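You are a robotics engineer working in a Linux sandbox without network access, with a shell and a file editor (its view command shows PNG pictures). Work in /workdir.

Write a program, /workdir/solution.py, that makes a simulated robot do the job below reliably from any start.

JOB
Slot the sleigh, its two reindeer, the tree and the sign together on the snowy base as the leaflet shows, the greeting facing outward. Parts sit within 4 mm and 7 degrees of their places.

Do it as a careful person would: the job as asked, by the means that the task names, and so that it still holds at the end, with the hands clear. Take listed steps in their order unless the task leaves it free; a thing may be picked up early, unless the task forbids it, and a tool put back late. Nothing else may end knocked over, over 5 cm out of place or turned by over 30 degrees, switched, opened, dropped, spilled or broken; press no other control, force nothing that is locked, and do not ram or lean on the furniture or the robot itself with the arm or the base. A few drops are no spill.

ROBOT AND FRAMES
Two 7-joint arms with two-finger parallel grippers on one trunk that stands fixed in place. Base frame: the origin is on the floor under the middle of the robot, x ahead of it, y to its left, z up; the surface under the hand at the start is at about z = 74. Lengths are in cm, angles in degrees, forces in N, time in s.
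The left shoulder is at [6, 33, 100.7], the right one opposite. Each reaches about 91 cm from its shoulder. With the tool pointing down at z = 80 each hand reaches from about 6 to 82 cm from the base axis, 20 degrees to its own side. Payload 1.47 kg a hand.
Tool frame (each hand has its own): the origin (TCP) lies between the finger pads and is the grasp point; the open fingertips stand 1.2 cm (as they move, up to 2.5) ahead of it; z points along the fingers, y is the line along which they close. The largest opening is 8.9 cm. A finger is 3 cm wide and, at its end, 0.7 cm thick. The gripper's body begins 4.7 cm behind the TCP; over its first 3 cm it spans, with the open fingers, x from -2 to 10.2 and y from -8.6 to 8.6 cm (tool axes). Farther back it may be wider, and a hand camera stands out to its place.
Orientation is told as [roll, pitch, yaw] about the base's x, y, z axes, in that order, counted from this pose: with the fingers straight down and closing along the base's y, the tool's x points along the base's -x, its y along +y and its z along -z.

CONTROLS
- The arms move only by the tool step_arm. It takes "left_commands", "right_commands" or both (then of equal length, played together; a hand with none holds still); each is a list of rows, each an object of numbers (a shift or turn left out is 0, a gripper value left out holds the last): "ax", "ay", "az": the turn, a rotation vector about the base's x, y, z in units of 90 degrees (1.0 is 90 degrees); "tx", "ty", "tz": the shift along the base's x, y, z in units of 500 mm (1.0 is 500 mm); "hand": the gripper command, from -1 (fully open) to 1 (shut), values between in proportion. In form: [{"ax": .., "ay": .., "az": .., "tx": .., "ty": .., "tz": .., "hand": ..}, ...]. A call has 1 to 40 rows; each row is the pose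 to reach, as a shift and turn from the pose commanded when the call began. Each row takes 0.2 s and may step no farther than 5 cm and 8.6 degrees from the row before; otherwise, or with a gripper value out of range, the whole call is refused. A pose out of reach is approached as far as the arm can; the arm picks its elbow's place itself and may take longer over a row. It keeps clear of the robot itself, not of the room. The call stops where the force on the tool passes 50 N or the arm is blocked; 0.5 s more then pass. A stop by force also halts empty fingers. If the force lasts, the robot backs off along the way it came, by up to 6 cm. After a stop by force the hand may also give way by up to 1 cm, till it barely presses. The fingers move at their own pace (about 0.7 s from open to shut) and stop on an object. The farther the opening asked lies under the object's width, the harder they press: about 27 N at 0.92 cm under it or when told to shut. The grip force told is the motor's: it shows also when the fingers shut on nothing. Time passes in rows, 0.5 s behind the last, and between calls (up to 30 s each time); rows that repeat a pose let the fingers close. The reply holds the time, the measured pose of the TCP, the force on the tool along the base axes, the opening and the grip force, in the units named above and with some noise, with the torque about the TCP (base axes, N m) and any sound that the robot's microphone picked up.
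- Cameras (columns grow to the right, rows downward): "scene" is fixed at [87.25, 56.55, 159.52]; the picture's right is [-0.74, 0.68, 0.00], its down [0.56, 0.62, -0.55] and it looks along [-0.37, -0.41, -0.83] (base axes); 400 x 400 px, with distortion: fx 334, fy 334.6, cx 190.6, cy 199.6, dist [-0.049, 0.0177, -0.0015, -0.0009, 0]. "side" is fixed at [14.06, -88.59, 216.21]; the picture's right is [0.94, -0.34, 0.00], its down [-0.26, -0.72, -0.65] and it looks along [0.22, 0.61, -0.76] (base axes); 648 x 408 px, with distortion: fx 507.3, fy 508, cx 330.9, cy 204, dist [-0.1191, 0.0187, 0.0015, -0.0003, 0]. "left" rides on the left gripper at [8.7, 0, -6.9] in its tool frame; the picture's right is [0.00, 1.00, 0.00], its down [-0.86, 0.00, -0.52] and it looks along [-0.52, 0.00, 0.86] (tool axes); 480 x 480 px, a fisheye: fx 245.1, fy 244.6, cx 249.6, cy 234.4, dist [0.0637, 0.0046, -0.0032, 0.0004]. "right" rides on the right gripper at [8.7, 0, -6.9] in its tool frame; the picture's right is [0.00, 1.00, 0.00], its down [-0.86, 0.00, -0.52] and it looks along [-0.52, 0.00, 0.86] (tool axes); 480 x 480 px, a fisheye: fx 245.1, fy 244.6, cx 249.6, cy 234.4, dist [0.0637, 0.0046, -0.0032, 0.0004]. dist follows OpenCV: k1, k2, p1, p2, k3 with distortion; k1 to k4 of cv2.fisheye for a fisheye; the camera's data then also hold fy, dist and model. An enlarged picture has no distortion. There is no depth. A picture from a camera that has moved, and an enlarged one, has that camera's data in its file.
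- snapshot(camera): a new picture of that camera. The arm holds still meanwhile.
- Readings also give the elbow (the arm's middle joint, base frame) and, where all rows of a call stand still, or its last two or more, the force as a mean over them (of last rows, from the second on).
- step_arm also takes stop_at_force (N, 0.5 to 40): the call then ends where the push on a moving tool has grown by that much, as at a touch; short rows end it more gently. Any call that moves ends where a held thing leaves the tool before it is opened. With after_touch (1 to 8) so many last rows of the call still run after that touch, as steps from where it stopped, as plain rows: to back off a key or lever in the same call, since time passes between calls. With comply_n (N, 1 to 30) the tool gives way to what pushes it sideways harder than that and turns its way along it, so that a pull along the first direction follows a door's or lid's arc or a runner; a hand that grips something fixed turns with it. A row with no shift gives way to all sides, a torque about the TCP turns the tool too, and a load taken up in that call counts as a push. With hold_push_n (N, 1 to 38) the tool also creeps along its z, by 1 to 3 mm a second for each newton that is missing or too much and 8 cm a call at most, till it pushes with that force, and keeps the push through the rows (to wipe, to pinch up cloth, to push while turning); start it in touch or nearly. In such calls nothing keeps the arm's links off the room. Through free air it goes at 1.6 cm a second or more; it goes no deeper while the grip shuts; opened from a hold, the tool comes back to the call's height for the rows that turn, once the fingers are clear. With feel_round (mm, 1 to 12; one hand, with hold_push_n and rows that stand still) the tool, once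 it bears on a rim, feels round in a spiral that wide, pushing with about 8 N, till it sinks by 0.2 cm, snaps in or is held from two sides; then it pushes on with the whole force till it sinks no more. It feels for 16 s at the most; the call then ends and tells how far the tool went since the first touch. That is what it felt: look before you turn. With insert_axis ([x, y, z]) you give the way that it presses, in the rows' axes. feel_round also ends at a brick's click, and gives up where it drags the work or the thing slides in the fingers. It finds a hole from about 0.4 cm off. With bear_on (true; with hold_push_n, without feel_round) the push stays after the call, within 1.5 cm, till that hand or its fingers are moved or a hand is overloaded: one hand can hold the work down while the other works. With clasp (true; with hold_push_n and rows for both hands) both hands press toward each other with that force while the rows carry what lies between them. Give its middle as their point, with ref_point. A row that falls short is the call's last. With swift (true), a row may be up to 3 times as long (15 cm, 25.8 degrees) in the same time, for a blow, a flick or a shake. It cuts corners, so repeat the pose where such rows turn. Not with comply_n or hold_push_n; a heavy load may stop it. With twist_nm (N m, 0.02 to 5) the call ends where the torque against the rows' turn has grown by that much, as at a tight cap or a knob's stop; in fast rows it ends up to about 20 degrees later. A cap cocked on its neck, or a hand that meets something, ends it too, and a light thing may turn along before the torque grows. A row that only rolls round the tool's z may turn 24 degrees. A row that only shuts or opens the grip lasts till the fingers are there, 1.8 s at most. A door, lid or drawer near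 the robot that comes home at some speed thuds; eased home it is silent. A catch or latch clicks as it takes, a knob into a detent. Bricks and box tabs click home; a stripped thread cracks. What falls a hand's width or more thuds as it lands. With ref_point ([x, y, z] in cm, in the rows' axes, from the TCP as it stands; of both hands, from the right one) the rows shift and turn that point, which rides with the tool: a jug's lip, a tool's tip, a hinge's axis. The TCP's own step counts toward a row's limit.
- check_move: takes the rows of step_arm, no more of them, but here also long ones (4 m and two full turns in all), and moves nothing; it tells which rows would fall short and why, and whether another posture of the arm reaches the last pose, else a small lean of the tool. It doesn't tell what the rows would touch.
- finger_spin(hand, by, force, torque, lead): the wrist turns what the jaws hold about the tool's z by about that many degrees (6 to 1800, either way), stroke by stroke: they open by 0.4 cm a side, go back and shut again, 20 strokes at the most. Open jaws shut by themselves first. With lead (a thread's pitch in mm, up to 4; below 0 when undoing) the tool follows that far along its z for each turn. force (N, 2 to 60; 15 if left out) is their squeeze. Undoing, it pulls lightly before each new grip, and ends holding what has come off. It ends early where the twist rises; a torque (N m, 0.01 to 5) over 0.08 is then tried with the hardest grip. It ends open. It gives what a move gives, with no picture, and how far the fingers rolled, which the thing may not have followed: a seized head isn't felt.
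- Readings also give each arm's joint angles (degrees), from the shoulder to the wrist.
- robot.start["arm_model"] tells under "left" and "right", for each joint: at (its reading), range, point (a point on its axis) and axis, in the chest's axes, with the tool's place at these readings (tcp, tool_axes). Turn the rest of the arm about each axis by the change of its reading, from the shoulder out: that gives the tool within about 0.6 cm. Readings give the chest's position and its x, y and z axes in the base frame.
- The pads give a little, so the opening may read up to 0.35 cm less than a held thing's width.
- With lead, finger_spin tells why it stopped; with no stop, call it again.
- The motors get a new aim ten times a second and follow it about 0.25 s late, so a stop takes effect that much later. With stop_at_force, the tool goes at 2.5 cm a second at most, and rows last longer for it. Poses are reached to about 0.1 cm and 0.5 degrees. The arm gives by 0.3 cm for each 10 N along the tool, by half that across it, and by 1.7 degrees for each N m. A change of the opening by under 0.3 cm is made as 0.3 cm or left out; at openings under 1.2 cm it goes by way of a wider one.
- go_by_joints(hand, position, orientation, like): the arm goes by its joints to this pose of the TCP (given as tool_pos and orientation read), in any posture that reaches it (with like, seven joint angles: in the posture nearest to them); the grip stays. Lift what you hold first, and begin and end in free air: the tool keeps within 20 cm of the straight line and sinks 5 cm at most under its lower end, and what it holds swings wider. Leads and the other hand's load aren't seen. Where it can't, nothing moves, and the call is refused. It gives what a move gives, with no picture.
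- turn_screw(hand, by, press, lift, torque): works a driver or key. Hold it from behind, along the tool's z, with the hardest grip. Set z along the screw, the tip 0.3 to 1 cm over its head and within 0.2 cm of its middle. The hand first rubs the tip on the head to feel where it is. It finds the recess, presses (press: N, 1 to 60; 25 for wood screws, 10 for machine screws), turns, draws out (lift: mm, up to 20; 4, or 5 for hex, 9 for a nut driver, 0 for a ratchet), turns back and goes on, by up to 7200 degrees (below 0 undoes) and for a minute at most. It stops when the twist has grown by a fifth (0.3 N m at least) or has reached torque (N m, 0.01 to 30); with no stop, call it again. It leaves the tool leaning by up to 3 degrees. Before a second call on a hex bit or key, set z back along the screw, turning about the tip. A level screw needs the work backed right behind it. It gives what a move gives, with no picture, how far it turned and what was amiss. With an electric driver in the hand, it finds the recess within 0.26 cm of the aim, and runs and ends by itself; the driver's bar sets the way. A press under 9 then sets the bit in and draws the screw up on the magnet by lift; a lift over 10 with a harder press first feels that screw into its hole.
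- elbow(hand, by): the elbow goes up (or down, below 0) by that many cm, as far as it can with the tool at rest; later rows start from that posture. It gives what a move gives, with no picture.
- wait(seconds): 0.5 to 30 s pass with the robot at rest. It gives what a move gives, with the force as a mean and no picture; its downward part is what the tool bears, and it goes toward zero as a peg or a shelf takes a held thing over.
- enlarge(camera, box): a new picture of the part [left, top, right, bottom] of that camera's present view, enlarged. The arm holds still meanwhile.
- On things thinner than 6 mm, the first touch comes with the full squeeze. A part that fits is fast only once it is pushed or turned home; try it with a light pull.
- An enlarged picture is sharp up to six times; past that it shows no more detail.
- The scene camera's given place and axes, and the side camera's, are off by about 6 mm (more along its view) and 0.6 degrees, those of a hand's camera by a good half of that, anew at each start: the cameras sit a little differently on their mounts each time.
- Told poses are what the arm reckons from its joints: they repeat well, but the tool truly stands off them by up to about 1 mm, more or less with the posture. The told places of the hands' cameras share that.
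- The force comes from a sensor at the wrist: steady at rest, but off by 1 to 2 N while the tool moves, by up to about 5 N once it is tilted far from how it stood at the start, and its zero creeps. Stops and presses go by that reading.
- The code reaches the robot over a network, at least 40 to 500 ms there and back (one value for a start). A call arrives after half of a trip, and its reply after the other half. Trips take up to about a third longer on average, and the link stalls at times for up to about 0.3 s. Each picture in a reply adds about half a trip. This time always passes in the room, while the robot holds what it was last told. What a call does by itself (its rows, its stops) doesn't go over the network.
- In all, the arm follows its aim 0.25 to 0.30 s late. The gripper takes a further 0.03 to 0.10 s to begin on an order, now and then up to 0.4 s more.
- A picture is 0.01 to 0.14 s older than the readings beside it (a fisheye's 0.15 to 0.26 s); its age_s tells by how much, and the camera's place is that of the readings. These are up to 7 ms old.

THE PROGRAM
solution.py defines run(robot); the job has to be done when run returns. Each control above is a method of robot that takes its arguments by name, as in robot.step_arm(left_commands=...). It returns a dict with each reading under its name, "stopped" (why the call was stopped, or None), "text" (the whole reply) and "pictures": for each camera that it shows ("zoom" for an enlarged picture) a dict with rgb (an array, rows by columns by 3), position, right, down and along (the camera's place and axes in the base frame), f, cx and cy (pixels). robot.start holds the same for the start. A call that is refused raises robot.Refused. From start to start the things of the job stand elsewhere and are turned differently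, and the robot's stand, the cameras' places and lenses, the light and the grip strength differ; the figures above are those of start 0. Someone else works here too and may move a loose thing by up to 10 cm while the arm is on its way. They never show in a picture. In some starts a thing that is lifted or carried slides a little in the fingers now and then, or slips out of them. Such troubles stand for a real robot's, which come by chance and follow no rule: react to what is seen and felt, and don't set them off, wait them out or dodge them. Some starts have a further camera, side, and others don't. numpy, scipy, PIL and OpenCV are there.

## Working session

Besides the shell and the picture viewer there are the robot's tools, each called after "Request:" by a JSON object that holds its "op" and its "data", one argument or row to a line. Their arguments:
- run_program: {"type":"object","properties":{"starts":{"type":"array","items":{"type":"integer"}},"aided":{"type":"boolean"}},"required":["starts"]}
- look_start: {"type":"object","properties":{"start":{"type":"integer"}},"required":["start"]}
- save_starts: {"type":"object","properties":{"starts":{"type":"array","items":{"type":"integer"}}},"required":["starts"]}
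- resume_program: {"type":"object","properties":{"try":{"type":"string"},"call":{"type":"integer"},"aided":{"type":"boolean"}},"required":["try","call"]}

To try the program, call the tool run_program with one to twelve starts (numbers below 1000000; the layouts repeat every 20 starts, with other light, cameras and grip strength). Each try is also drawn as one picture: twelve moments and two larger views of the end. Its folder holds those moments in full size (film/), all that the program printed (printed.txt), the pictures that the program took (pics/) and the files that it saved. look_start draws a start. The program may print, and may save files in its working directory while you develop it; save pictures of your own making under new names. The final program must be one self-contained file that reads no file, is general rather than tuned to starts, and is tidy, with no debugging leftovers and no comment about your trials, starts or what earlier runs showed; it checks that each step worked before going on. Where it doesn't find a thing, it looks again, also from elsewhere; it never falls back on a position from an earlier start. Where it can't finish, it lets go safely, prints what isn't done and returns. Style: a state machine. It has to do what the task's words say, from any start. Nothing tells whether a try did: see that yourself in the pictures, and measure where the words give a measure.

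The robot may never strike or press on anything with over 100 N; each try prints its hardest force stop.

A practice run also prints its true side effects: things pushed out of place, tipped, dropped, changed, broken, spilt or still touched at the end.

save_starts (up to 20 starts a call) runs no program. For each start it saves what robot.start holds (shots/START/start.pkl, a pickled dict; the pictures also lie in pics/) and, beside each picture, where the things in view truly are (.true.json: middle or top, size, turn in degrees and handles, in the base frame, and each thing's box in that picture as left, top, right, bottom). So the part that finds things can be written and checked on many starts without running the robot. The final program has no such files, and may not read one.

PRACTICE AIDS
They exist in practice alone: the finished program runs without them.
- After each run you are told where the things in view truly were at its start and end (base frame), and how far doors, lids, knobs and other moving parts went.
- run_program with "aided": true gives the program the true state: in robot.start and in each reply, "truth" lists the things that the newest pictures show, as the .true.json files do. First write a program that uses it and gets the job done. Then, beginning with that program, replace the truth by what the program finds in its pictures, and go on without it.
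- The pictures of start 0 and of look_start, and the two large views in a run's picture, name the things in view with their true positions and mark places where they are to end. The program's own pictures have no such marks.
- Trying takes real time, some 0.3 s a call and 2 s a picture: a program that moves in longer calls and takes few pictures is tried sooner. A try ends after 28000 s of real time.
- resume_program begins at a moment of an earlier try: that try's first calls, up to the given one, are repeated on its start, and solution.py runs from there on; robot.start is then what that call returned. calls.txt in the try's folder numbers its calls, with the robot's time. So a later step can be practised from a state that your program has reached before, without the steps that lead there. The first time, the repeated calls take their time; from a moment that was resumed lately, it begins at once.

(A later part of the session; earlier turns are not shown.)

```bash
cd /workdir; cat src/b_vision.py
```

```text
# ------------------------------------------------------------------ pictures

FEATURES = np.array([[1 / 3, 1 / 3, 1 / 3], [1.6, -1.6, 0], [0, 1.6, -1.6]], np.float32)
PALETTE = np.array(list(COLOURS.values())) @ FEATURES.T


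class Lens:
    """Maps between rays in a camera's frame and pixels, for a pinhole or a fisheye."""

    def __init__(self, picture):
        self.focal = np.array([picture['f'], picture.get('fy', picture['f'])])
        self.centre = np.array([picture['cx'], picture['cy']])
        self.angles = None
        if picture.get('model') == 'fisheye':
            self.angles = np.linspace(0, 1.6, 400)
            self.radii = self.angles * np.polyval(list(picture['dist'])[::-1] + [1], self.angles ** 2)

    def pixels(self, q):
        if self.angles is None:
            return self.centre + self.focal * q[..., :2] / np.maximum(q[..., 2:], .1)
        angle = np.arctan2(np.hypot(q[..., 0], q[..., 1]), q[..., 2])
        return self.centre + self.focal * unit(q[..., :2]) * np.interp(angle, self.angles, self.radii)[..., None]

    def rays(self, pixels):
        plane = (pixels - self.centre) / self.focal
        if self.angles is None:
            return unit(np.c_[plane, np.ones(len(plane))])
        angle = np.interp(np.linalg.norm(plane, axis=1), self.radii, self.angles)
        return np.c_[unit(plane) * np.sin(angle)[:, None], np.cos(angle)]


class View:
    """A picture of a hand's camera, as white-balanced brightness and two colour differences."""

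    def __init__(self, picture, arm, tool, hands):
        self.arm, self.hands, self.lens = arm, hands, Lens(picture)
        left, _, right = np.linalg.svd(np.c_[picture['right'], picture['down'], picture['along']])
        self.told = np.eye(4)
        self.told[:3, :3] = left @ right
        self.told[:3, 3] = tool[:3, 3] + left @ right @ CAMERA_MOUNT[:3, :3].T @ CAMERA_MOUNT[:3, 3]
        rgb = cv2.GaussianBlur(picture['rgb'].astype(np.float32) / 255, (0, 0), .8)
        some = rgb[::4, ::4].reshape(-1, 3)
        grey = some[(np.ptp(some, axis=1) < .25 * some.max(1)) & (some.min(1) > .15) & (some.max(1) < .97)]
        if len(grey) > 300:
            tint = np.median(grey / grey.mean(1, keepdims=True), 0)
            rgb = rgb / tint
        self.glare = cv2.GaussianBlur((picture['rgb'][..., 0] > 248).astype(np.float32), (0, 0), 1.2).clip(0, .5)
        gain = .7 / np.clip(np.percentile(some.mean(1), 85), .4, 1)
        self.image = (gain * rgb) @ FEATURES.T

    @property
    def camera(self):
        return self.told @ self.arm.mount_error

    def pixels(self, points):
        return self.lens.pixels(apply(inv(self.camera), points))

    def contains(self, pixels, margin=5):
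        size = np.array(self.image.shape[1::-1])
        inside = ((pixels > margin) & (pixels < size - 1 - margin)).all(-1)
        if self.lens.angles is not None:
            inside &= np.linalg.norm(pixels - size / 2, axis=-1) < .56 * size[0]
        return inside

    def sample(self, pixels):
        grid = pixels.astype(np.float32)
        return cv2.remap(self.image, grid[..., 0], grid[..., 1], cv2.INTER_LINEAR, borderMode=cv2.BORDER_REPLICATE)

    def cast(self, pixels, bodies):
        """What each pixel ought to show: its distance, its colour and the index of its body."""
        camera = self.camera
        rays = camera[:3, :3] @ self.lens.rays(pixels).T
        depth = np.full(len(pixels), 1e3)
        colour, owner = np.tile(PALETTE[SHADE['table']], (len(pixels), 1)), np.full(len(pixels), -1)
        for k, body in enumerate(bodies):
            face, side = body.lighting
            for solid in body.solids:
                M = inv(body.pose @ solid.frame)
                origin, ways = apply(M, camera[:3, 3]), M[:3, :3] @ rays + 1e-12
                a, b = (solid.lo - origin)[:, None] / ways, (solid.hi - origin)[:, None] / ways
                near = np.minimum(a, b)
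                enter, leave = near.max(0), np.maximum(a, b).min(0)
                hit = np.flatnonzero((enter < leave) & (enter > 0) & (enter < depth))
                where, on_face = enter[hit], near[2, hit] == enter[hit]
                if solid.mask is not None and len(hit):
                    steps = np.linspace(where + 1e-4, leave[hit] - 1e-4, 16).T
                    inside = solid.covers(origin[:2] + steps[..., None] * ways.T[hit, None, :2])
                    first = inside.argmax(1)
                    where = steps[np.arange(len(hit)), first]
                    keep = inside.any(1) & (where < depth[hit])
                    hit, where, on_face = hit[keep], where[keep], (on_face & (first == 0))[keep]
                depth[hit], owner[hit] = where, k
                colour[hit] = np.where(on_face[:, None], face * PALETTE[solid.face], side * PALETTE[solid.side])
        return depth, colour, owner


class Edges:
    """The rim points of some bodies that a view ought to show, and the colour step at each."""

    def __init__(self, view, targets, scene):
        self.view, self.targets = view, targets
        shapes = [body.solids for body in targets]
        bodies = list(targets) + [body for body in scene + view.hands if not any(body.solids is s for s in shapes)]
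        self.owner = np.concatenate([np.full(len(body.rim), k) for k, body in enumerate(targets)])
        self.local = np.vstack([body.rim for body in targets])
        points = self.points()
        tangents = np.vstack([body.tangents @ body.pose[:3, :3].T for body in targets])
        self.pixels = view.pixels(points)
        along = view.pixels(points + .01 * tangents) - self.pixels
        self.normals = unit(along)[:, ::-1] * [1, -1]
        distance = np.linalg.norm(points - view.camera[:3, 3], axis=1)
        end_on = np.linalg.norm(along, axis=1) * distance < .002 * view.lens.focal[0]
        ahead = view.contains(self.pixels) & ~end_on & (apply(inv(view.camera), points)[:, 2] > 1)
        ahead = np.flatnonzero(ahead)[::1 + ahead.sum() // 2500]
        self.keep(ahead)
        distance = distance[ahead]
        probes = self.pixels + np.array([-2.5, -.8, .8, 2.5])[:, None, None] * self.normals
        depth, colour, owner = (a.reshape(4, len(ahead), *a.shape[1:]) for a in view.cast(probes.reshape(-1, 2), bodies))
        gap = depth[1:3] - distance
        own = ((owner[1:3] == self.owner) & (abs(gap) < .8)).any(0) & (gap.max(0) > -.12) & (gap.min(0) > -.8)
        sharp, wide = colour[2] - colour[1], (colour[2] + colour[3] - colour[0] - colour[1]) / 2
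        self.steps = unit(wide)
        self.keep(own & (np.linalg.norm(wide, axis=1) > .15) & ((unit(sharp) * self.steps).sum(1) > .6))

    def __len__(self):
        return len(self.owner)

    def keep(self, chosen):
        for name in ('owner', 'local', 'pixels', 'normals', 'steps'):
            if hasattr(self, name):
                setattr(self, name, getattr(self, name)[chosen])

    def points(self):
        poses = np.array([body.pose for body in self.targets])[self.owner]
        return np.einsum('nij,nj->ni', poses[:, :3, :3], self.local) + poses[:, :3, 3]

    def shifts(self):
        """How far, in pixels, each point now lies across its edge from where it was traced."""
        return ((self.view.pixels(self.points()) - self.pixels) * self.normals).sum(1)

    def responses(self, reach):
        """How well the picture shows each point's colour step, from -reach to reach pixels across."""
        across = np.arange(-reach - 1, reach + 2)[None, :, None]
        line = self.view.sample(self.pixels[:, None] + across * self.normals[:, None])
        step = line[:, 2:] - line[:, :-2]
        along = np.einsum('nsk,nk->ns', step, self.steps)
        aside = np.sqrt(np.maximum((step ** 2).sum(2) - along ** 2, 0))
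        return along - .25 * aside

    def measure(self, reach):
        """The offset of each point's edge in the picture, and whether there is one."""
        response = self.responses(reach + 1)
        before, mid, after = response[:, :-2], response[:, 1:-1], response[:, 2:]
        offsets = np.arange(-reach, reach + 1)
        merit = np.where((mid >= before) & (mid > after), mid, 0) / (1 + (offsets / reach) ** 2)
        rows, best = np.arange(len(self)), merit.argmax(1)
        a, b, c = before[rows, best], mid[rows, best], after[rows, best]
        found = merit[rows, best] > .018
        return offsets[best] + np.where(found, (a - c) / np.minimum(2 * (a - 2 * b + c), -1e-6), 0), found


class Match:
    """How a fit came out: its parameters, their uncertainty, and the share of edges that agree.

    support tells for each parameter that share among the edges which depend on it.
    """

    def __init__(self, x, spread, traces, place):
        self.x, self.spread = x, spread
        self.good, self.owners, self.support = np.zeros(0, bool), [], np.zeros(len(x))
        if traces:
            offsets, found = measure_all(traces, 3)
            self.good = found & (abs(offsets) < 1.5)
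            self.owners = [edges.targets[k] for edges in traces for k in edges.owner]
            weights = shift_slopes(traces, place, x) ** 2
            self.support = self.good @ weights / (weights.sum(0) + 1e-9)

    def hits(self, body):
        return self.good if body is None else self.good[[owner is body for owner in self.owners]]

    def count(self, body=None):
        return len(self.hits(body))

    def share(self, body=None):
        return self.hits(body).sum() / max(self.count(body), 1)


def measure_all(traces, reach):
    return [np.concatenate(column) for column in zip(*(edges.measure(reach) for edges in traces))]


def trace(views, targets, scene):
    return [edges for edges in (Edges(view, targets, scene) for view in views) if len(edges)]


def shift_slopes(traces, place, x):
    """Pixels by which each traced point moves across its edge, per unit of each parameter."""
    slopes = []
    for nudge in np.eye(len(x)):
        place(x + .01 * nudge)
        slopes.append(np.concatenate([edges.shifts() for edges in traces]) * 100)
    place(x)
    return np.array(slopes).T


def vote(traces, place, x, spans):
    """The parameters, within these spans of x, at which the most edges agree with the pictures."""
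    free = np.flatnonzero(spans)
    slopes, spans = shift_slopes(traces, place, x).T[free], np.array(spans, float)[free]
    extent = np.percentile(abs(slopes), 90, axis=1) * spans
    pitch = max(2., (np.prod(2 * extent + 2) / 6000) ** (1 / len(free)))
    reach = int(min(extent.sum() + 2, 120))
    response = np.vstack([edges.responses(reach) for edges in traces]).clip(0)
    response = cv2.dilate(response / (response + .05), np.ones((1, 2 * int(pitch / 2) + 1)))
    weights = (slopes ** 2 / ((slopes ** 2).sum(1, keepdims=True) + 1e-9)).sum(0)
    some = np.searchsorted(np.cumsum(weights), (np.arange(600) + .5) / 600 * weights.sum())
    axes = [np.linspace(-span, span, 2 * int(np.ceil(size / pitch)) + 1) for span, size in zip(spans, extent)]
    grid = np.array(list(itertools.product(*axes)))
    columns = np.rint(grid @ slopes[:, some] + reach).astype(int).clip(0, 2 * reach)
    score = response[some, columns].mean(1) - .02 * ((grid / spans) ** 2).mean(1)
    best = x.copy()
    best[free] += grid[score.argmax()]
    return best, int(pitch) + 3


def fit(views, targets, scene, place, priors, spans=None, reach=4):
    """Moves the model by place(x) until the targets' edges lie on those of the views.

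    priors are the parameters' expected sizes; spans, where given, are searched through first.
    """
    x, priors = np.zeros(len(priors)), np.array(priors, float)
    spread = priors
    place(x)
    traces = trace(views, targets, scene)
    if traces and spans is not None:
        x, reach = vote(traces, place, x, spans)
        place(x)
        traces = trace(views, targets, scene)
    for window in (reach, 3, 2):
        if not traces:
            break
        offsets, found = measure_all(traces, window)
        slopes, offsets = shift_slopes(traces, place, x)[found], offsets[found]
        step, errors, noise = 0, np.zeros(len(offsets)), .25 * window
        for _ in range(8):
            weights = .25 / (noise ** 2 + errors ** 2)
            normal = slopes.T * weights @ slopes + np.diag(priors ** -2)
            step = np.linalg.solve(normal, slopes.T @ (weights * offsets) - x / priors ** 2)
            errors = slopes @ step - offsets
        x, spread = x + step, np.sqrt(np.diag(np.linalg.inv(normal)))
        place(x)
        traces = trace(views, targets, scene)
    return Match(x, spread, traces, place)


def slider(body, axes, about=(0, 0, 0), frame=None):
    """A place function for fit: shifts (0 to 2) and turns (3 to 5) the body, about one of its points.

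    The axes are the body's own, or those of the given pose.
    """
    start, pivot = body.local.copy(), pose(about)
    if frame is not None:
        pivot[:3, :3] = body.pose[:3, :3].T @ frame[:3, :3]

    def place(x):
        six = np.zeros(6)
        six[list(axes)] = x
        body.local = start @ pivot @ twist(six) @ inv(pivot)
    return place


class TableMap:
    """The views put together as a map of one height, to search through for flat shapes."""

    CELL = 0.25

    def __init__(self, views, z, xs=(20, 90), ys=(-70, 75)):
        self.corner, self.z = np.array([xs[0], ys[0]]), z
        x, y = np.meshgrid(np.arange(*xs, self.CELL), np.arange(*ys, self.CELL))
        self.points = points = np.dstack([x, y, np.full(x.shape, z)])
        self.layers = []
        for view in views:
            pixels = view.pixels(points)
            coarse = pixels[::3, ::3]
            hidden = view.cast(coarse.reshape(-1, 2), view.hands)[2].reshape(coarse.shape[:2]) >= 0
            hidden = cv2.resize(hidden.astype(np.uint8), x.shape[::-1], interpolation=cv2.INTER_NEAREST)
            seen = cv2.erode((view.contains(pixels) & (hidden == 0)).astype(np.uint8), np.ones((9, 9)))
            weight = seen / np.linalg.norm(points - view.camera[:3, 3], axis=2) ** 6
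            self.layers.append((view.sample(pixels), weight.astype(np.float32)))

    def blend(self, cue):
        total = sum(weight for _, weight in self.layers) + 1e-30
        return sum(cue(image) * (weight / total) for image, weight in self.layers).astype(np.float32)

    def search(self, cues, stamps, yaws, count, near=None):
        """The best poses for a stamp; stamps(yaw) gives for each cue its points and their weights."""
        maps = [self.blend(cue) for cue in cues]
        scores = []
        for yaw in yaws:
            score = 0
            for layer, (points, weights) in zip(maps, stamps(yaw)):
                cells = np.rint(points[:, :2] / self.CELL).astype(int)
                half = abs(cells).max()
                kernel = np.zeros((2 * half + 1,) * 2, np.float32)
                np.add.at(kernel, (cells[:, 1] + half, cells[:, 0] + half), weights)
                score = score + cv2.filter2D(layer, -1, kernel, borderType=cv2.BORDER_CONSTANT)
            scores.append(score)
        scores, found = np.array(scores), []
        if near is not None:
            scores[:, np.linalg.norm(self.points[..., :2] - near[:2, 3], axis=2) > 14] = -1e9
        for _ in range(count):
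            k, row, column = np.unravel_index(scores.argmax(), scores.shape)
            found.append(flat(*(self.corner + self.CELL * np.array([column, row])), self.z, yaws[k]))
            scores[abs(wrap(yaws - yaws[k])) < 20, max(row - 12, 0):row + 13, max(column - 12, 0):column + 13] = -1e9
        return found


def slope_cue(axis):
    def cue(image):
        light = cv2.GaussianBlur(np.log(image[..., 0].clip(0) + .05), (0, 0), 1.3)
        slopes = np.gradient(light)[::-1]
        return slopes[axis] / (np.hypot(*slopes) + .02)
    return cue


def slot_cue(image):
    closed = cv2.morphologyEx(image[..., 0], cv2.MORPH_CLOSE, np.ones((5, 5)))
    dark = np.clip((closed - image[..., 0]) / (closed + .05) * 4 - .15, 0, 1)
    return cv2.GaussianBlur(cv2.dilate(dark, np.ones((3, 3))), (0, 0), 1)


def slab_candidates(table, body, count, near=None):
    """Likely poses of the base (light, with slots) or of a rack (dark), anywhere or near a pose."""
    length, width, _ = body.size
    outline = Solid([oblong(0, 0, length, width)], 0, 1, 'rack', 'rack', spacing=.3)
    outward = outline.tangents[:, [1, 0, 2]] * [1, -1, 0]
    is_base = body.name == 'base'
    polarity = (-1 if is_base else 1) / len(outward)
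    slots = np.vstack([np.linspace(s[0], s[2], 4) for s in SLOTS])
    plain = np.array(list(itertools.product(np.arange(-17.5, 18), np.arange(-5.5, 6))))
    marks = np.c_[np.vstack([slots, plain]), np.zeros(len(slots) + len(plain))]
    weights = np.r_[np.full(len(slots), 1 / len(slots)), np.full(len(plain), -1.5 / len(plain))]

    def stamps(yaw):
        T = flat(0, 0, 0, yaw)
        rim, normals = apply(T, outline.rim), apply(T, outward) * polarity
        return [(rim, normals[:, 0]), (rim, normals[:, 1]), (apply(T, marks), weights)]

    cues = [slope_cue(0), slope_cue(1)] + [slot_cue] * is_base
    if near is not None:
        return table.search(cues, stamps, yaw_of(near) + np.arange(-45, 46, 3.), count, near)
    found = table.search(cues, stamps, np.arange(-180, 180 if is_base else 0, 3.), count)
    return found if is_base else [T @ flat(0, 0, 0, yaw) for T in found for yaw in (0, 180)]


def table_edge(table):
    """The x of the table's near edge, where the floor's dark gives way to its light, or None."""
    light, seen = table.blend(lambda image: image[..., 0]), table.blend(lambda image: image[..., 0] * 0 + 1) > .5
    rises = np.where(seen[:, 4:] & seen[:, :-4], light[:, 4:] - light[:, :-4], 0)
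    counts = (rises > .2).sum(0)
    return table.corner[0] + (counts.argmax() + 3) * table.CELL if counts.max() > 60 else None


class Silhouette:
    """Where a view shows wood of a part's colour that no known thing accounts for: 1 there, -1 on other things."""

    def __init__(self, view, part, scene):
        self.view, self.eye = view, view.camera[:3, 3]
        size = view.image.shape[1::-1]
        bodies = [body for body in scene if body is not part] + view.hands
        pixels = np.dstack(np.meshgrid(*(np.arange(.5, n, 2) for n in size)))
        depth, owner = (a.reshape(pixels.shape[:2]) for a in view.cast(pixels.reshape(-1, 2), bodies)[::2])
        self.depth = cv2.resize(depth.astype(np.float32), size, interpolation=cv2.INTER_NEAREST)
        taken = np.isin(owner, [k for k, body in enumerate(bodies) if isinstance(body, Part) or body in view.hands])
        taken = cv2.dilate(cv2.resize(taken.astype(np.uint8), size), np.ones((5, 5))) > 0
        wanted = PALETTE[part.plate.face]
        chroma, way = view.image[..., 1:] / (view.image[..., :1] + .04), unit(wanted[1:])
        strength = (chroma @ way - .5 * abs(chroma @ [way[1], -way[0]])) * wanted[0] / np.linalg.norm(wanted[1:])
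        if part.plate.face == SHADE['tan']:
            strength = np.maximum(strength, 4 * chroma[..., 1]) + 28 * view.glare * (view.image[..., 2] - .012).clip(0, .045)
        evidence = np.clip((strength - .38) * 6, -1, 1)
        self.evidence = np.where(taken, np.minimum(evidence, 0), evidence).astype(np.float32)
        count, _, stats, middles = cv2.connectedComponentsWithStats((self.evidence > .2).astype(np.uint8))
        largest = 1.5 * np.linalg.norm(part.plate.hi - part.plate.lo) * view.lens.focal[0] / (self.eye[2] - 80)
        blobs = [k for k in range(1, count) if stats[k, 4] > 25 and stats[k, 2:4].max() < largest]
        blobs = sorted(blobs, key=lambda k: -stats[k, 4])[:8]
        self.rays = view.lens.rays(middles[blobs].reshape(-1, 2)) @ view.camera[:3, :3].T

    def shows(self, points):
        """The evidence at these points, which is 0 where they are hidden."""
        pixels = self.view.pixels(points).astype(np.float32)
        evidence, depth = (cv2.remap(layer, pixels, None, cv2.INTER_LINEAR) for layer in (self.evidence, self.depth))
        return np.where(depth > np.linalg.norm(points - self.eye, axis=-1) - .5, evidence, 0)


def crossings(silhouettes):
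    """The points over the table where the rays to blobs in two views meet."""
    points = []
    for one, two in itertools.combinations(silhouettes, 2):
        for a, b in itertools.product(one.rays, two.rays):
            s, t = np.linalg.lstsq(np.c_[a, -b], two.eye - one.eye, rcond=None)[0]
            p, q = one.eye + s * a, two.eye + t * b
            if np.linalg.norm(p - q) < 1.5 and TABLE_Z - 1 < p[2] < TABLE_Z + 14:
                points.append((p + q) / 2)
    return np.array(points)


class Stencil:
    """Points on a part's face and just beside it, to try poses against silhouettes."""

    def __init__(self, part):
        plate = part.plate
        points = plate.grid(.1, .5)
        inside = plate.covers(points[:, :2])
        close = np.any([plate.covers(points[:, :2] + step) for step in oblong(0, 0, .7, .7)], 0)
        chance = np.random.default_rng(0)
        self.face, self.halo = (apply(plate.frame, chance.choice(points[chosen], 120)) for chosen in (inside, close & ~inside))
        self.middle, self.normal = self.face.mean(0), part.normal

    def score(self, silhouettes, turns, middles, every=1):
        """How well the part, so turned and with its middle there, fills the silhouettes and no more."""
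        points = np.vstack([self.face[::every], self.halo[::every]]) - self.middle
        points, normals, total = np.einsum('nij,pj->npi', turns, points) + middles[:, None], turns @ self.normal, 0
        for silhouette in silhouettes:
            facing = (unit(silhouette.eye - middles) * normals).sum(1)
            face, halo = np.split(silhouette.shows(points + (np.sign(facing)[:, None] * normals * PLY / 2)[:, None]), 2, 1)
            total = total + abs(facing) * (face.mean(1) - halo.clip(0).mean(1))
        return total


def likely_poses(part, silhouettes, count):
    """The poses, well apart, at which the part best fills the silhouettes."""
    stencil, centres, chance = Stencil(part), crossings(silhouettes), np.random.default_rng(1)
    if not len(centres):
        return []
    tries = 24000
    tips = chance.normal(size=(tries, 3)) * [1, 1, 0] * chance.choice([.1, .4, 1], (tries, 1))
    tips += np.pi * chance.integers(2, size=(tries, 1)) * [1, 0, 0]
    turns = Rotation.from_rotvec(chance.uniform(-np.pi, np.pi, (tries, 1)) * [0, 0, 1])
    turns = (turns * Rotation.from_rotvec(tips) * Rotation.from_rotvec(chance.uniform(-np.pi, np.pi, (tries, 1)) * [0, 0, 1]))
    turns = turns.as_matrix() @ part.plate.frame[:3, :3].T
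    offsets = (chance.choice(stencil.face, tries) - stencil.middle) * chance.choice([0, 0, .3, .7], (tries, 1))
    middles = chance.choice(centres, tries) + np.einsum('nij,nj->ni', turns, offsets)
    scores = stencil.score(silhouettes, turns, middles, 3)
    for kept, scale in zip((300, 300, 300, 120, 120, 60, 60, 60, 30, 30, 30, 30), np.geomspace(1, .1, 12)):
        best = np.argsort(-scores)[:kept]
        noise = chance.normal(size=(kept, 24, 6)) * scale * [.45, .45, .45, .2, .2, .2] * (np.arange(24) > 0)[:, None]
        turns = Rotation.from_rotvec(noise[..., 3:].reshape(-1, 3)).as_matrix() @ np.repeat(turns[best], 24, 0)
        middles = (middles[best, None] + noise[..., :3]).reshape(-1, 3)
        scores = stencil.score(silhouettes, turns, middles, 1 if kept < 100 else 2)
        winners = scores.reshape(kept, 24).argmax(1) + 24 * np.arange(kept)
        turns, middles, scores = turns[winners], middles[winners], scores[winners]
    poses = []
    for k in np.argsort(-scores):
        T = pose(middles[k] - turns[k] @ stencil.middle)
        T[:3, :3] = turns[k]
        if all(abs(apply(T, stencil.face) - apply(other, stencil.face)).max() > .6 for _, other in poses):
            poses.append((scores[k], T))
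    return poses[:count]
```

```bash
cd /workdir; cat src/d_plan.py
```

```text
# ------------------------------------------------------------------ grasps

# grasp is the tool's pose in the part's frame; goal is None where the other hand has to take the part over.
Plan = collections.namedtuple('Plan', 'arm width grasp goal')
MOST_TILT = 50


def opening_for(width):
    return round(float(width) + 1, 1)


def as_table(found):
    """Grasps given as (merit, width, pose of the fingertips), as three arrays with the tool either way round."""
    rows = [(merit, width, tip @ flat(0, 0, -tip_lead(width), yaw)) for merit, width, tip in found for yaw in (0, 180)]
    return tuple(np.array(column) for column in zip(*rows))


def pinches(solid, xs, ys, angles):
    """Grasps by the faces of a plate, with the fingertips at these places in its plane and turned by these angles."""
    pad = np.array(list(itertools.product(np.linspace(-1.4, 1.4, 15), [0], -np.linspace(.1, 3.7, 19))))
    for x, y, angle in itertools.product(xs, ys, angles):
        tip = flat(x, y, 0, angle) @ UPRIGHT
        touching = apply(tip, pad)[:, :2]
        touching = touching[solid.covers(touching)]
        if len(touching) >= 20:
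            middle = touching.mean(0)
            radius = np.linalg.norm(touching - middle, axis=1).mean()
            yield radius * min(len(touching) / 80, 1) ** .5 - .1 * abs(middle[0]) - .05 * abs(x), PLY, tip


def spans_across(solid):
    """Where pads hold a plate by its edges without turning it: merit, width, pose, and whether both edges are straight."""
    outline = np.vstack([np.linspace(a, b, int(np.linalg.norm(b - a) / .05) + 2)
                         for a, b in zip(solid.loops[0], np.roll(solid.loops[0], 1, 0))])
    inside = solid.grid(.1)[:, :2]
    middle = inside[solid.covers(inside)].mean(0)
    for angle in range(0, 180, 3):
        across = flat(*middle, 0, angle)
        x, y = ((outline - middle) @ across[:2, :2]).T
        for place in .35 * np.arange(np.ceil(x.min() / .35), x.max() / .35):
            aside = abs(x - place)
            low, high = y[aside < 1.5].min(), y[aside < 1.5].max()
            one, two = (x[(aside < 1.15) & touching] - place for touching in (y < low + .05, y > high - .05))
            if not (len(one) and len(two) and 1.2 < high - low < 7.85):
                continue
            lever = min(one.max() - two.min(), two.max() - one.min())
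            slope = max(y[aside < 1.9].max() - high, low - y[aside < 1.9].min()) / .4
            if lever > -.04 * (high - low) and slope < .3:
                off_middle = max(one.min(), two.min(), -one.max(), -two.max(), 0)
                merit = .35 * min(lever, 2) - 2 * slope - .3 * off_middle - .1 * abs(place) - .04 * (high - low - 2)
                straight = all(np.histogram(side, 4, (-.6, .6))[0].all() for side in (one, two))
                yield merit, high - low, across @ flat(place, (low + high) / 2), straight


def edge_grasps(solid):
    """Grasps across a plate by its edges, from either face; on straight edges also with a corner of the pads."""
    for merit, width, span, straight in spans_across(solid):
        for face, pitch, depth in itertools.product((0, 180), (0, -20, 20, -35, 35) if straight else (0,), (.2, .45)):
            corner = flat(np.sign(pitch) * (PAD_WIDTH / 2 - .3), 0, -.3 * abs(np.tan(np.radians(pitch))))
            tip = span @ pose(turn=(0, face, 0)) @ flat(0, 0, depth) @ pose(turn=(0, pitch, 0)) @ corner
            yield merit + .6 * depth - .01 * abs(pitch), width, tip


@functools.lru_cache(maxsize=None)
def fitting_grasps(kind):
    """The grasps from above in which a part can be slotted in, as merits, widths and poses."""
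    if kind == 'seat':
        return as_table([(1 + depth - .02 * abs(tilt), 5.6, pose((0, 0, -depth + .027 * abs(tilt)), (tilt, 0, 0))
                          @ flat(0, 0, 0, 90) @ DOWN) for depth in (.5, .2) for tilt in (0, -15, 15)])
    solid = Solid(OUTLINES[kind], 0, PLY, 'brown', 'burnt')
    heights = np.arange(max(1, solid.hi[1] - {'wall': 7.2, 'leg': 2.9}.get(kind, 3.8)), solid.hi[1], .1)
    return as_table([(merit - .015 * abs(angle), width, UPRIGHT @ tip) for angle in (0, -15, 15, -28, 28)
                     for merit, width, tip in pinches(solid, np.arange(-2.4, 2.5, .3), heights, [angle])])


@functools.lru_cache(maxsize=None)
def fetching_grasps(kind):
    """All the grasps in which a part that lies anyhow can be picked up, as merits, widths and poses."""
    solid = Solid(OUTLINES[kind], -PLY / 2, PLY / 2, 'brown', 'burnt')
    xs, ys = (np.arange(solid.lo[k], solid.hi[k], .7) for k in (0, 1))
    frame = np.eye(4) if kind == 'seat' else UPRIGHT
    found = itertools.chain(edge_grasps(solid), pinches(solid, xs, ys, range(0, 360, 20)))
    return as_table([(merit, width, frame @ tip) for merit, width, tip in found])


# ------------------------------------------------------------------ planning


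def clearance(T, width, points):
    """The least distance from the gripper, at pose T, to these points; the pads may come nearest."""
    middles, halves = hand_extents(round(float(width), 1))
    points = apply(inv(T), points)
    points = points[(abs(points - [3, 0, -10]) < [9, 9.5, 13.5]).all(1)]
    if not len(points):
        return 10.
    gaps = (abs(points[:, None] - middles) - halves).max(2).min(0)
    gaps[2:] -= .1
    return gaps.min()


def headroom(rig, T, width):
    """The least height of the gripper over the table, the base and the racks."""
    points = apply(T, hand_points(round(float(width), 1)))
    points = points[points[:, 2] < TABLE_Z + 3]
    return (points[:, 2] - rig.ground(points, .15)).min() if len(points) else 1.


def way_out(T):
    """The most upward direction in which the pads slide off what lies between them."""
    return unit(UP - T[2, 1] * T[:3, 1])


def has_room(rig, T, width, points, margin=.19):
    """Whether the open hand comes down to T past these points and can close to this width there."""
    opening, lowest = opening_for(width), margin - .07 if width == PLY else -.08
    return (all(clearance(shifted(T, way_out(T) * back), opening, points) >= margin for back in (0, .8, 2, 4, 7))
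            and min(headroom(rig, T, opening), headroom(rig, T, width)) >= lowest)


def near(points, spot, radius):
    return points[np.linalg.norm(points[:, :2] - spot[:2], axis=1) < radius]


def can_place(rig, part, width, grasp, goal, margin=.19):
    T = rig.base.pose @ goal @ grasp
    return has_room(rig, T, width, near(rig.obstacles(part), T[:3, 3], 16), margin)


def placing_strain(rig, arm, part, grasps, goal):
    hovers = raised(rig.base.pose @ goal @ grasps, part.travel + 1)
    return arm.strain(hovers) + np.minimum(2 * np.maximum(1.2 - arm.slack(hovers), 0), 2)


def picking_strain(arm, part, grasps):
    """A cost for picking the part up in each of these grasps: infinite where the arm cannot, high where it has missed."""
    picks = part.pose @ grasps
    able = (tilt_of(picks) < MOST_TILT) & ((arm.slack(picks) > .5) | part.shelved)
    costs = (arm.strain(raised(picks, 1)) + np.maximum(tilt_of(picks) - 30, 0) / 50
             + arm.rig.overhang(picks, part.far_end) / 2)
    for missed in part.missed:
        alike = (abs(grasps[:, :3, 1] @ missed[:3, 1]) > .95) & (grasps[:, :3, 2] @ missed[:3, 2] > .9)
        costs += alike * np.maximum(.6 - .2 * np.linalg.norm((grasps - missed)[:, :3, 3], axis=1), 0)
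    return np.where(able, costs, np.inf)


def best_first(worths, least):
    """The (key, index, worth) of all entries over the least worth in this dict of arrays, from the best down."""
    entries = [(key, k, worth[k]) for key, worth in worths.items() for k in np.flatnonzero(worth > least)]
    return sorted(entries, key=lambda entry: -entry[2])


def plan_direct(rig, part):
    """The best plan in which one hand picks the part up and slots it in, or None."""
    merits, widths, grasps = fitting_grasps(part.name)
    points, worths = near(rig.obstacles(), part.centre, 24), {}
    for arm in [rig.arms[part.rack.side]] if part.shelved else rig.arms.values():
        for which, goal in enumerate(part.goals):
            rolling = abs(arm.roll_at(part.pose @ grasps) - arm.roll_at(rig.base.pose @ goal @ grasps)) / 2000
            worths[arm, which] = (merits - rolling - picking_strain(arm, part, grasps)
                                  - placing_strain(rig, arm, part, grasps, goal))
    for (arm, which), k, _ in best_first(worths, -30):
        goal = part.goals[which]
        if has_room(rig, part.pose @ grasps[k], widths[k], points) and can_place(rig, part, widths[k], grasps[k], goal):
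            return Plan(arm, widths[k], grasps[k], goal)
    return None


def hands_clear(one, one_width, two, two_width, margin=.4):
    """Whether two hands, at these poses, keep apart while they open and close on these widths."""
    return all(clearance(T, opening_for(width), apply(other, hand_points(round(float(gap), 1)))) > margin
               for T, width, other, other_width in ((one, one_width, two, two_width), (two, two_width, one, one_width))
               for gap in (other_width, opening_for(other_width)))


def meeting_place(rig, giver, part, held, grasp):
    """The cost and the pose of the part at which two hands, in these grasps, best meet in the air."""
    down = unit(held[:3, 2] + grasp[:3, 2] + .001 * grasp[:3, 0])
    left = unit(grasp[:3, 2] - held[:3, 2]) * giver.sign
    level = np.eye(4)
    level[:3, :3] = [np.cross(down, left), left, -down]
    level[:3, :3] = Rotation.from_matrix(level[:3, :3]).as_matrix()
    level = level @ pose(-part.middle)
    points = np.vstack([part.rim, apply(held, hand_points(FULL_OPENING)), apply(grasp, hand_points(FULL_OPENING))])
    between = (rig.base.pose[1, 3] + rig.racks[giver.side].pose[1, 3]) / 2
    top, options, costs = max(rig.obstacles(part)[:, 2].max(), TABLE_Z + 8), [], []
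    for roll, pitch, yaw in itertools.product((0, -20, 20), (0, -25, 25), (0, -25, 25, -50, 50)):
        T = flat(0, 0, 0, yaw) @ pose(turn=(roll, pitch, 0)) @ level
        height = top + 3 - apply(T, points)[:, 2].min()
        for x, y in itertools.product((42, 50), (0, 8, 16, 24)):
            options.append(flat(x, between - giver.sign * y, height) @ T)
            costs.append((abs(roll) + abs(pitch) + abs(yaw) + y) / 150)
    options, costs = np.array(options), np.array(costs)
    for arm, T in ((giver, options @ held), (giver.other, options @ grasp)):
        costs += arm.strain(T) + np.maximum(6 - arm.slack(T), 0) / 2 + np.maximum(tilt_of(T) - 65, 0) / 25
    return costs.min(), options[costs.argmin()]


def plan_meeting(rig, giver, part, held, width):
    """How the other hand takes over a part in this grasp: the worth, its plan and the part's pose; or None."""
    taker, best, tried = giver.other, None, 0
    merits, widths, grasps = (column[::1 + 2 * (len(column) // 1200)] for column in fitting_grasps(part.name))
    worths = {which: merits - placing_strain(rig, taker, part, grasps, goal) for which, goal in enumerate(part.goals)}
    for which, k, worth in best_first(worths, -8):
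        if tried == 12 or (best is not None and worth < best[0] + .2):
            break
        plan = Plan(taker, widths[k], grasps[k], part.goals[which])
        if (hands_clear(held, width, plan.grasp, plan.width) and can_place(rig, part, *plan[1:])
                and clearance(plan.grasp, opening_for(plan.width), part.surface) > .19):
            cost, T = meeting_place(rig, giver, part, held, plan.grasp)
            tried += 1
            if cost < 4 and (best is None or worth - cost > best[0]):
                best = (worth - cost, plan, T)
    return best


def ways_to_fetch(rig, part, least=-3, most=None):
    """The worths and plans, all unlike and from the best down, by which a hand can pick the part up anyhow."""
    merits, widths, grasps = fetching_grasps(part.name)
    points, found = near(rig.obstacles(), part.centre, 24), []
    worths = {arm: merits - picking_strain(arm, part, grasps) for arm in rig.arms.values()}
    for arm, k, worth in best_first(worths, least)[:most]:
        if any(arm is plan.arm and abs(grasps[k] - plan.grasp)[:3].max() < .45 for plan in found):
            continue
        if has_room(rig, part.pose @ grasps[k], widths[k], points):
            found.append(Plan(arm, widths[k], grasps[k], None))
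            yield worth, found[-1]


def plan_relay(rig, part):
    """The best plan to pick the part up anyhow, if possible so that the other hand can take it over; or None."""
    if part.name == 'seat' and part.pose[2, 2] > 0:
        part.local = part.local @ OVER
    options = []
    for worth, plan in itertools.islice(ways_to_fetch(rig, part), 24):
        if sum(total > 1.5 * worth for total, _ in options) > 1:
            break
        meeting = plan_meeting(rig, plan.arm, part, plan.grasp, plan.width)
        options.append((1.5 * worth + (-5 if meeting is None else meeting[0]), plan))
    return max(options, key=lambda option: option[0])[1] if options else None


def roominess(rig, arm, part, spots):
    """How much room the part has round each of these spots of the table, and how easily the arm reaches it there."""
    taken = np.vstack([apply(body.pose, body.rim[::2]) for body in rig.scene if body is not part])
    gaps = cKDTree(taken[:, :2]).query(spots[:, :2])[0]
    slack = arm.slack(np.array([tool_at((x, y, TABLE_Z + 4), 0) for x, y, _ in spots]))
    awkward = np.maximum(abs(slack - 22) - 16, 0) + np.maximum(rig.edge + 14 - spots[:, 0], 0) / 2
    return np.minimum(gaps, 11) * (rig.ground(spots) == TABLE_Z) - awkward - abs(slack - 22) / 50


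def free_spot(rig, arm):
    """The point of the table, between the racks, where the arm best lays down what it holds."""
    ys = [rack.pose[1, 3] for rack in rig.racks.values()]
    spots = np.array(list(itertools.product(np.arange(rig.edge + 9, 62, 2), np.arange(min(ys), max(ys), 2), [TABLE_Z])))
    return spots[roominess(rig, arm, arm.held, spots).argmax()]


# ------------------------------------------------------------------ towing a part into the open


def resting(rig, part, T):
    """The pose in which a part that lies about flat at T rests on what is under it."""
    points, normal = apply(T, part.surface), T[:3, :3] @ part.normal
    under = points[(points - apply(T, part.middle)) @ normal * normal[2] < 0]
    rows = np.c_[under[:, :2] - under[:, :2].mean(0), np.ones(len(under))]
    plane = linprog([0, 0, 1], -rows, -rig.ground(under, -.15), bounds=(None, None)).x
    if abs(normal[2]) < .8 or plane is None:
        return T
    turn = np.degrees(np.cross(normal * np.sign(normal[2]), unit(np.r_[-plane[:2], 1])))
    return pose(np.r_[under[:, :2].mean(0), plane[2]], turn) @ pose(-under.mean(0)) @ T


def towing_poses(rig, part):
    """The costs, arms and poses, from the best down, at which the shut fingertips bear on the part alone."""
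    points, others = apply(part.pose, part.surface), near(rig.obstacles(part), part.centre, 24)
    face, options = apply(part.pose, Stencil(part).face), []
    sides = [flat(0, 0, 0, heading)[:3, 0] for heading in range(0, 360, 60)]
    off_middle = np.linalg.norm(face - face.mean(0), axis=1)
    spots = {off_middle.argmin()} | {(face @ side - .4 * off_middle).argmax() for side in sides}
    for arm, yaw, lean in itertools.product(rig.arms.values(), range(0, 360, 20), [0 * UP] + sides):
        T = arm.leaned(tool_at(part.centre + 4 * UP, yaw + yaw_of(part.rack.pose), 18 * lean[:2]), 2)
        tips = apply(T, hand_points(0))
        for k in spots:
            hold = shifted(T, face[k] - tips[tips[:, 2] < tips[:, 2].min() + .1].mean(0))
            cost = arm.strain(hold) + tilt_of(hold) / 15 + off_middle[k] / 5 + rig.overhang(hold, part.far_end)
            options.append((cost, arm, hold))
    for cost, arm, T in sorted(options, key=lambda option: option[0]):
        if cost > 5:
            return
        while clearance(T, 0, points) < -.01:
            T = raised(T, .1)
        if has_room(rig, T, 0, others, .3) and headroom(rig, T, 0) > .1:
            yield cost, arm, T


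def free_run(rig, part, T, way):
    """How far the shut fingers, from T, can tow the part this way before either meets something."""
    others, points = near(rig.obstacles(part), part.centre, 40), apply(part.pose, part.surface[::2])
    tree = cKDTree(np.vstack([others, [0, 0, 0]]))
    gap, slope = min(tree.query(points)[0].min() - .05, .3), np.linalg.norm(part.pose[:2, :3] @ part.normal)
    step = max((rig.ground(points) - points[:, 2]).max(), 0) + .15 + min(slope, .45)
    for run in np.arange(.5, 14, .5):
        hand, moved = shifted(T, run * way), points + run * way
        if (clearance(hand, 0, others) < .3 or headroom(rig, hand, 0) < .1 or moved[:, 0].max() > max(rig.far, part.far_end)
                or tree.query(moved)[0].min() < gap or (rig.ground(moved) - moved[:, 2]).max() > step):
            break
    return run - .5


def prospects(rig, part, T):
    """How well the part could be picked up if it came to rest about at T."""
    parent, local = part.parent, part.local
    part.attach(None, resting(rig, part, T))
    worths = [worth + 1.5 for worth, _ in itertools.islice(ways_to_fetch(rig, part, -1.5, 120), 3)]
    room_there = max(roominess(rig, arm, part, part.centre[None])[0] for arm in rig.arms.values())
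    part.attach(parent, local)
    return sum(worths) + room_there / 3


def plan_tow(rig, part):
    """The arm, its starting pose and its shift, by which the part is best towed to where it can be taken; or None."""
    holds, options = [], []
    for hold in towing_poses(rig, part):
        if all(abs(hold[2] - other[2])[:3].max() > .6 for other in holds):
            holds.append(hold)
        if len(holds) == 4:
            break
    ys = [rack.pose[1, 3] for rack in rig.racks.values()]
    for heading in range(0, 360, 15) if holds else ():
        way = flat(0, 0, 0, heading + yaw_of(part.rack.pose))[:3, 0]
        run, cost, arm, T = max(((free_run(rig, part, hold[2], way), *hold) for hold in holds),
                                key=lambda tow: tow[0] - 2 * tow[1])
        for length in {min(run, length) for length in (3, 6, 9, 13) if run > 1.5}:
            x, y, _ = part.centre + length * way
            if x > rig.edge + 7 and (min(ys) < y < max(ys) or abs(y) < abs(part.centre[1]) + 1):
                worth = prospects(rig, part, shifted(part.pose, length * way)) - length / 10 - cost / 2
                options.append((worth, arm, T, length * way))
    return max(options, key=lambda option: option[0])[1:] if options else None


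# ------------------------------------------------------------------ sliding things into reach


def overreach(slab_pose, places):
    """By how much the farthest of these points of a slab, each given with its arm, is out of easy reach."""
    return max(2 - min(arm.slack(tool_at(apply(slab_pose, point), 0)) for arm, point in places), 0)


def between(start, end, count):
    """Flat poses from start to end, evenly spaced."""
    shift, turn = difference(end, start)
    return [pose(start[:3, 3] + a * shift, (0, 0, yaw_of(start) + a * turn[2])) for a in np.linspace(0, 1, count)]


def room(rig, slab, T):
    """The gaps from the base or a rack, at pose T, to the other two, to loose parts and to the table's near edge."""
    corners = oblong(0, 0, *slab.size[:2])
    rim = np.vstack([np.linspace(a, b, 40) for a, b in zip(corners, np.roll(corners, 1, 0))])
    rim = apply(T, np.c_[rim, np.zeros(len(rim))])
    pairs = [(other.pose, other.size, rim) for other in rig.slabs if other is not slab]
    pairs += [(T, slab.size, apply(part.pose, part.rim)) for part in rig.group(None)[1:] if part.local is not None]
    gaps = [(abs(apply(inv(P), points)[:, :2]) - np.array(size[:2]) / 2).max(1).min() for P, size, points in pairs]
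    return np.r_[gaps, rim[:, 0].min() - rig.edge]


def way_is_free(rig, slab, target):
    least = np.minimum(room(rig, slab, slab.pose) - .1, 2)
    return all((room(rig, slab, T) >= least).all() for T in between(slab.pose, target, 9)[::-1])


def base_target(rig, places):
    """The nearest pose to which the base can slide so that these places are within easy reach."""
    start, options = rig.base.pose, []
    for x, y, yaw in itertools.product(np.arange(-18, 3, 1.5), np.arange(-12, 13, 1.5), range(-28, 29, 7)):
        T = flat(x, y) @ start @ flat(0, 0, 0, yaw)
        options.append((8 * overreach(flat(.8, 0) @ T, places) + np.hypot(x, y) + .35 * abs(yaw), T))
    return next(T for _, T in sorted(options, key=lambda option: option[0]) if way_is_free(rig, rig.base, T))


def handle_width(slab):
    return PLY if slab.name == 'base' else 2 * RAIL_SPAN


def handles(rig, slab):
    """Grasps to slide a rack by its rails or the base by a part, as (that body, tool in the slab's frame)."""
    if slab is not rig.base:
        return [(slab, flat(x, y, tip_lead(2 * RAIL_SPAN) + .15, yaw) @ DOWN)
                for x, y, yaw in itertools.product(np.arange(-6, 6.1, .5), RACK_ROWS[slab.side], (0, 180))]
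    firm = [part for part in rig.group(slab)[1:] if part.name != 'seat' and part.misfit(slab)[1] < 1]
    return [(part, part.local @ grasp) for part in firm
            for merit, _, grasp in zip(*fitting_grasps(part.name)) if merit > .5 and tilt_of(grasp) < 1]


def plan_slide(rig, slab, target):
    """The arm, the body and the grasp, low and near the middle, by which to slide the base or a rack to the target."""
    found, worths, opening = handles(rig, slab), {}, opening_for(handle_width(slab))
    grasps = np.array([grasp for _, grasp in found]).reshape(-1, 4, 4)
    levers = np.linalg.norm(grasps[:, :3, 3] @ slab.pose[:3, :3].T * [.3, 1, 1.5], axis=1)
    for arm in rig.arms.values():
        ends = np.array([slab.pose @ grasps, target @ grasps])
        costs = levers + (5 * arm.strain(ends) + 4 * np.maximum(2 - arm.slack(ends), 0) - arm.slack(ends) / 20).sum(0)
        worths[arm] = np.where((np.ptp(arm.roll_at(ends), axis=0) < 150) & (arm.slack(ends[0]) > 0), -costs, -np.inf)
    points = near(rig.obstacles(), slab.pose[:3, 3], 35)
    for arm, k, _ in best_first(worths, -np.inf):
        T = slab.pose @ grasps[k]
        if (all(clearance(raised(T, up), opening, points) >= .25 for up in (0, .8, 2, 4, 7))
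                and headroom(rig, T, opening) > .1):
            return (arm, *found[k])
    raise Trouble('no room to take hold of the ' + slab.name)
```

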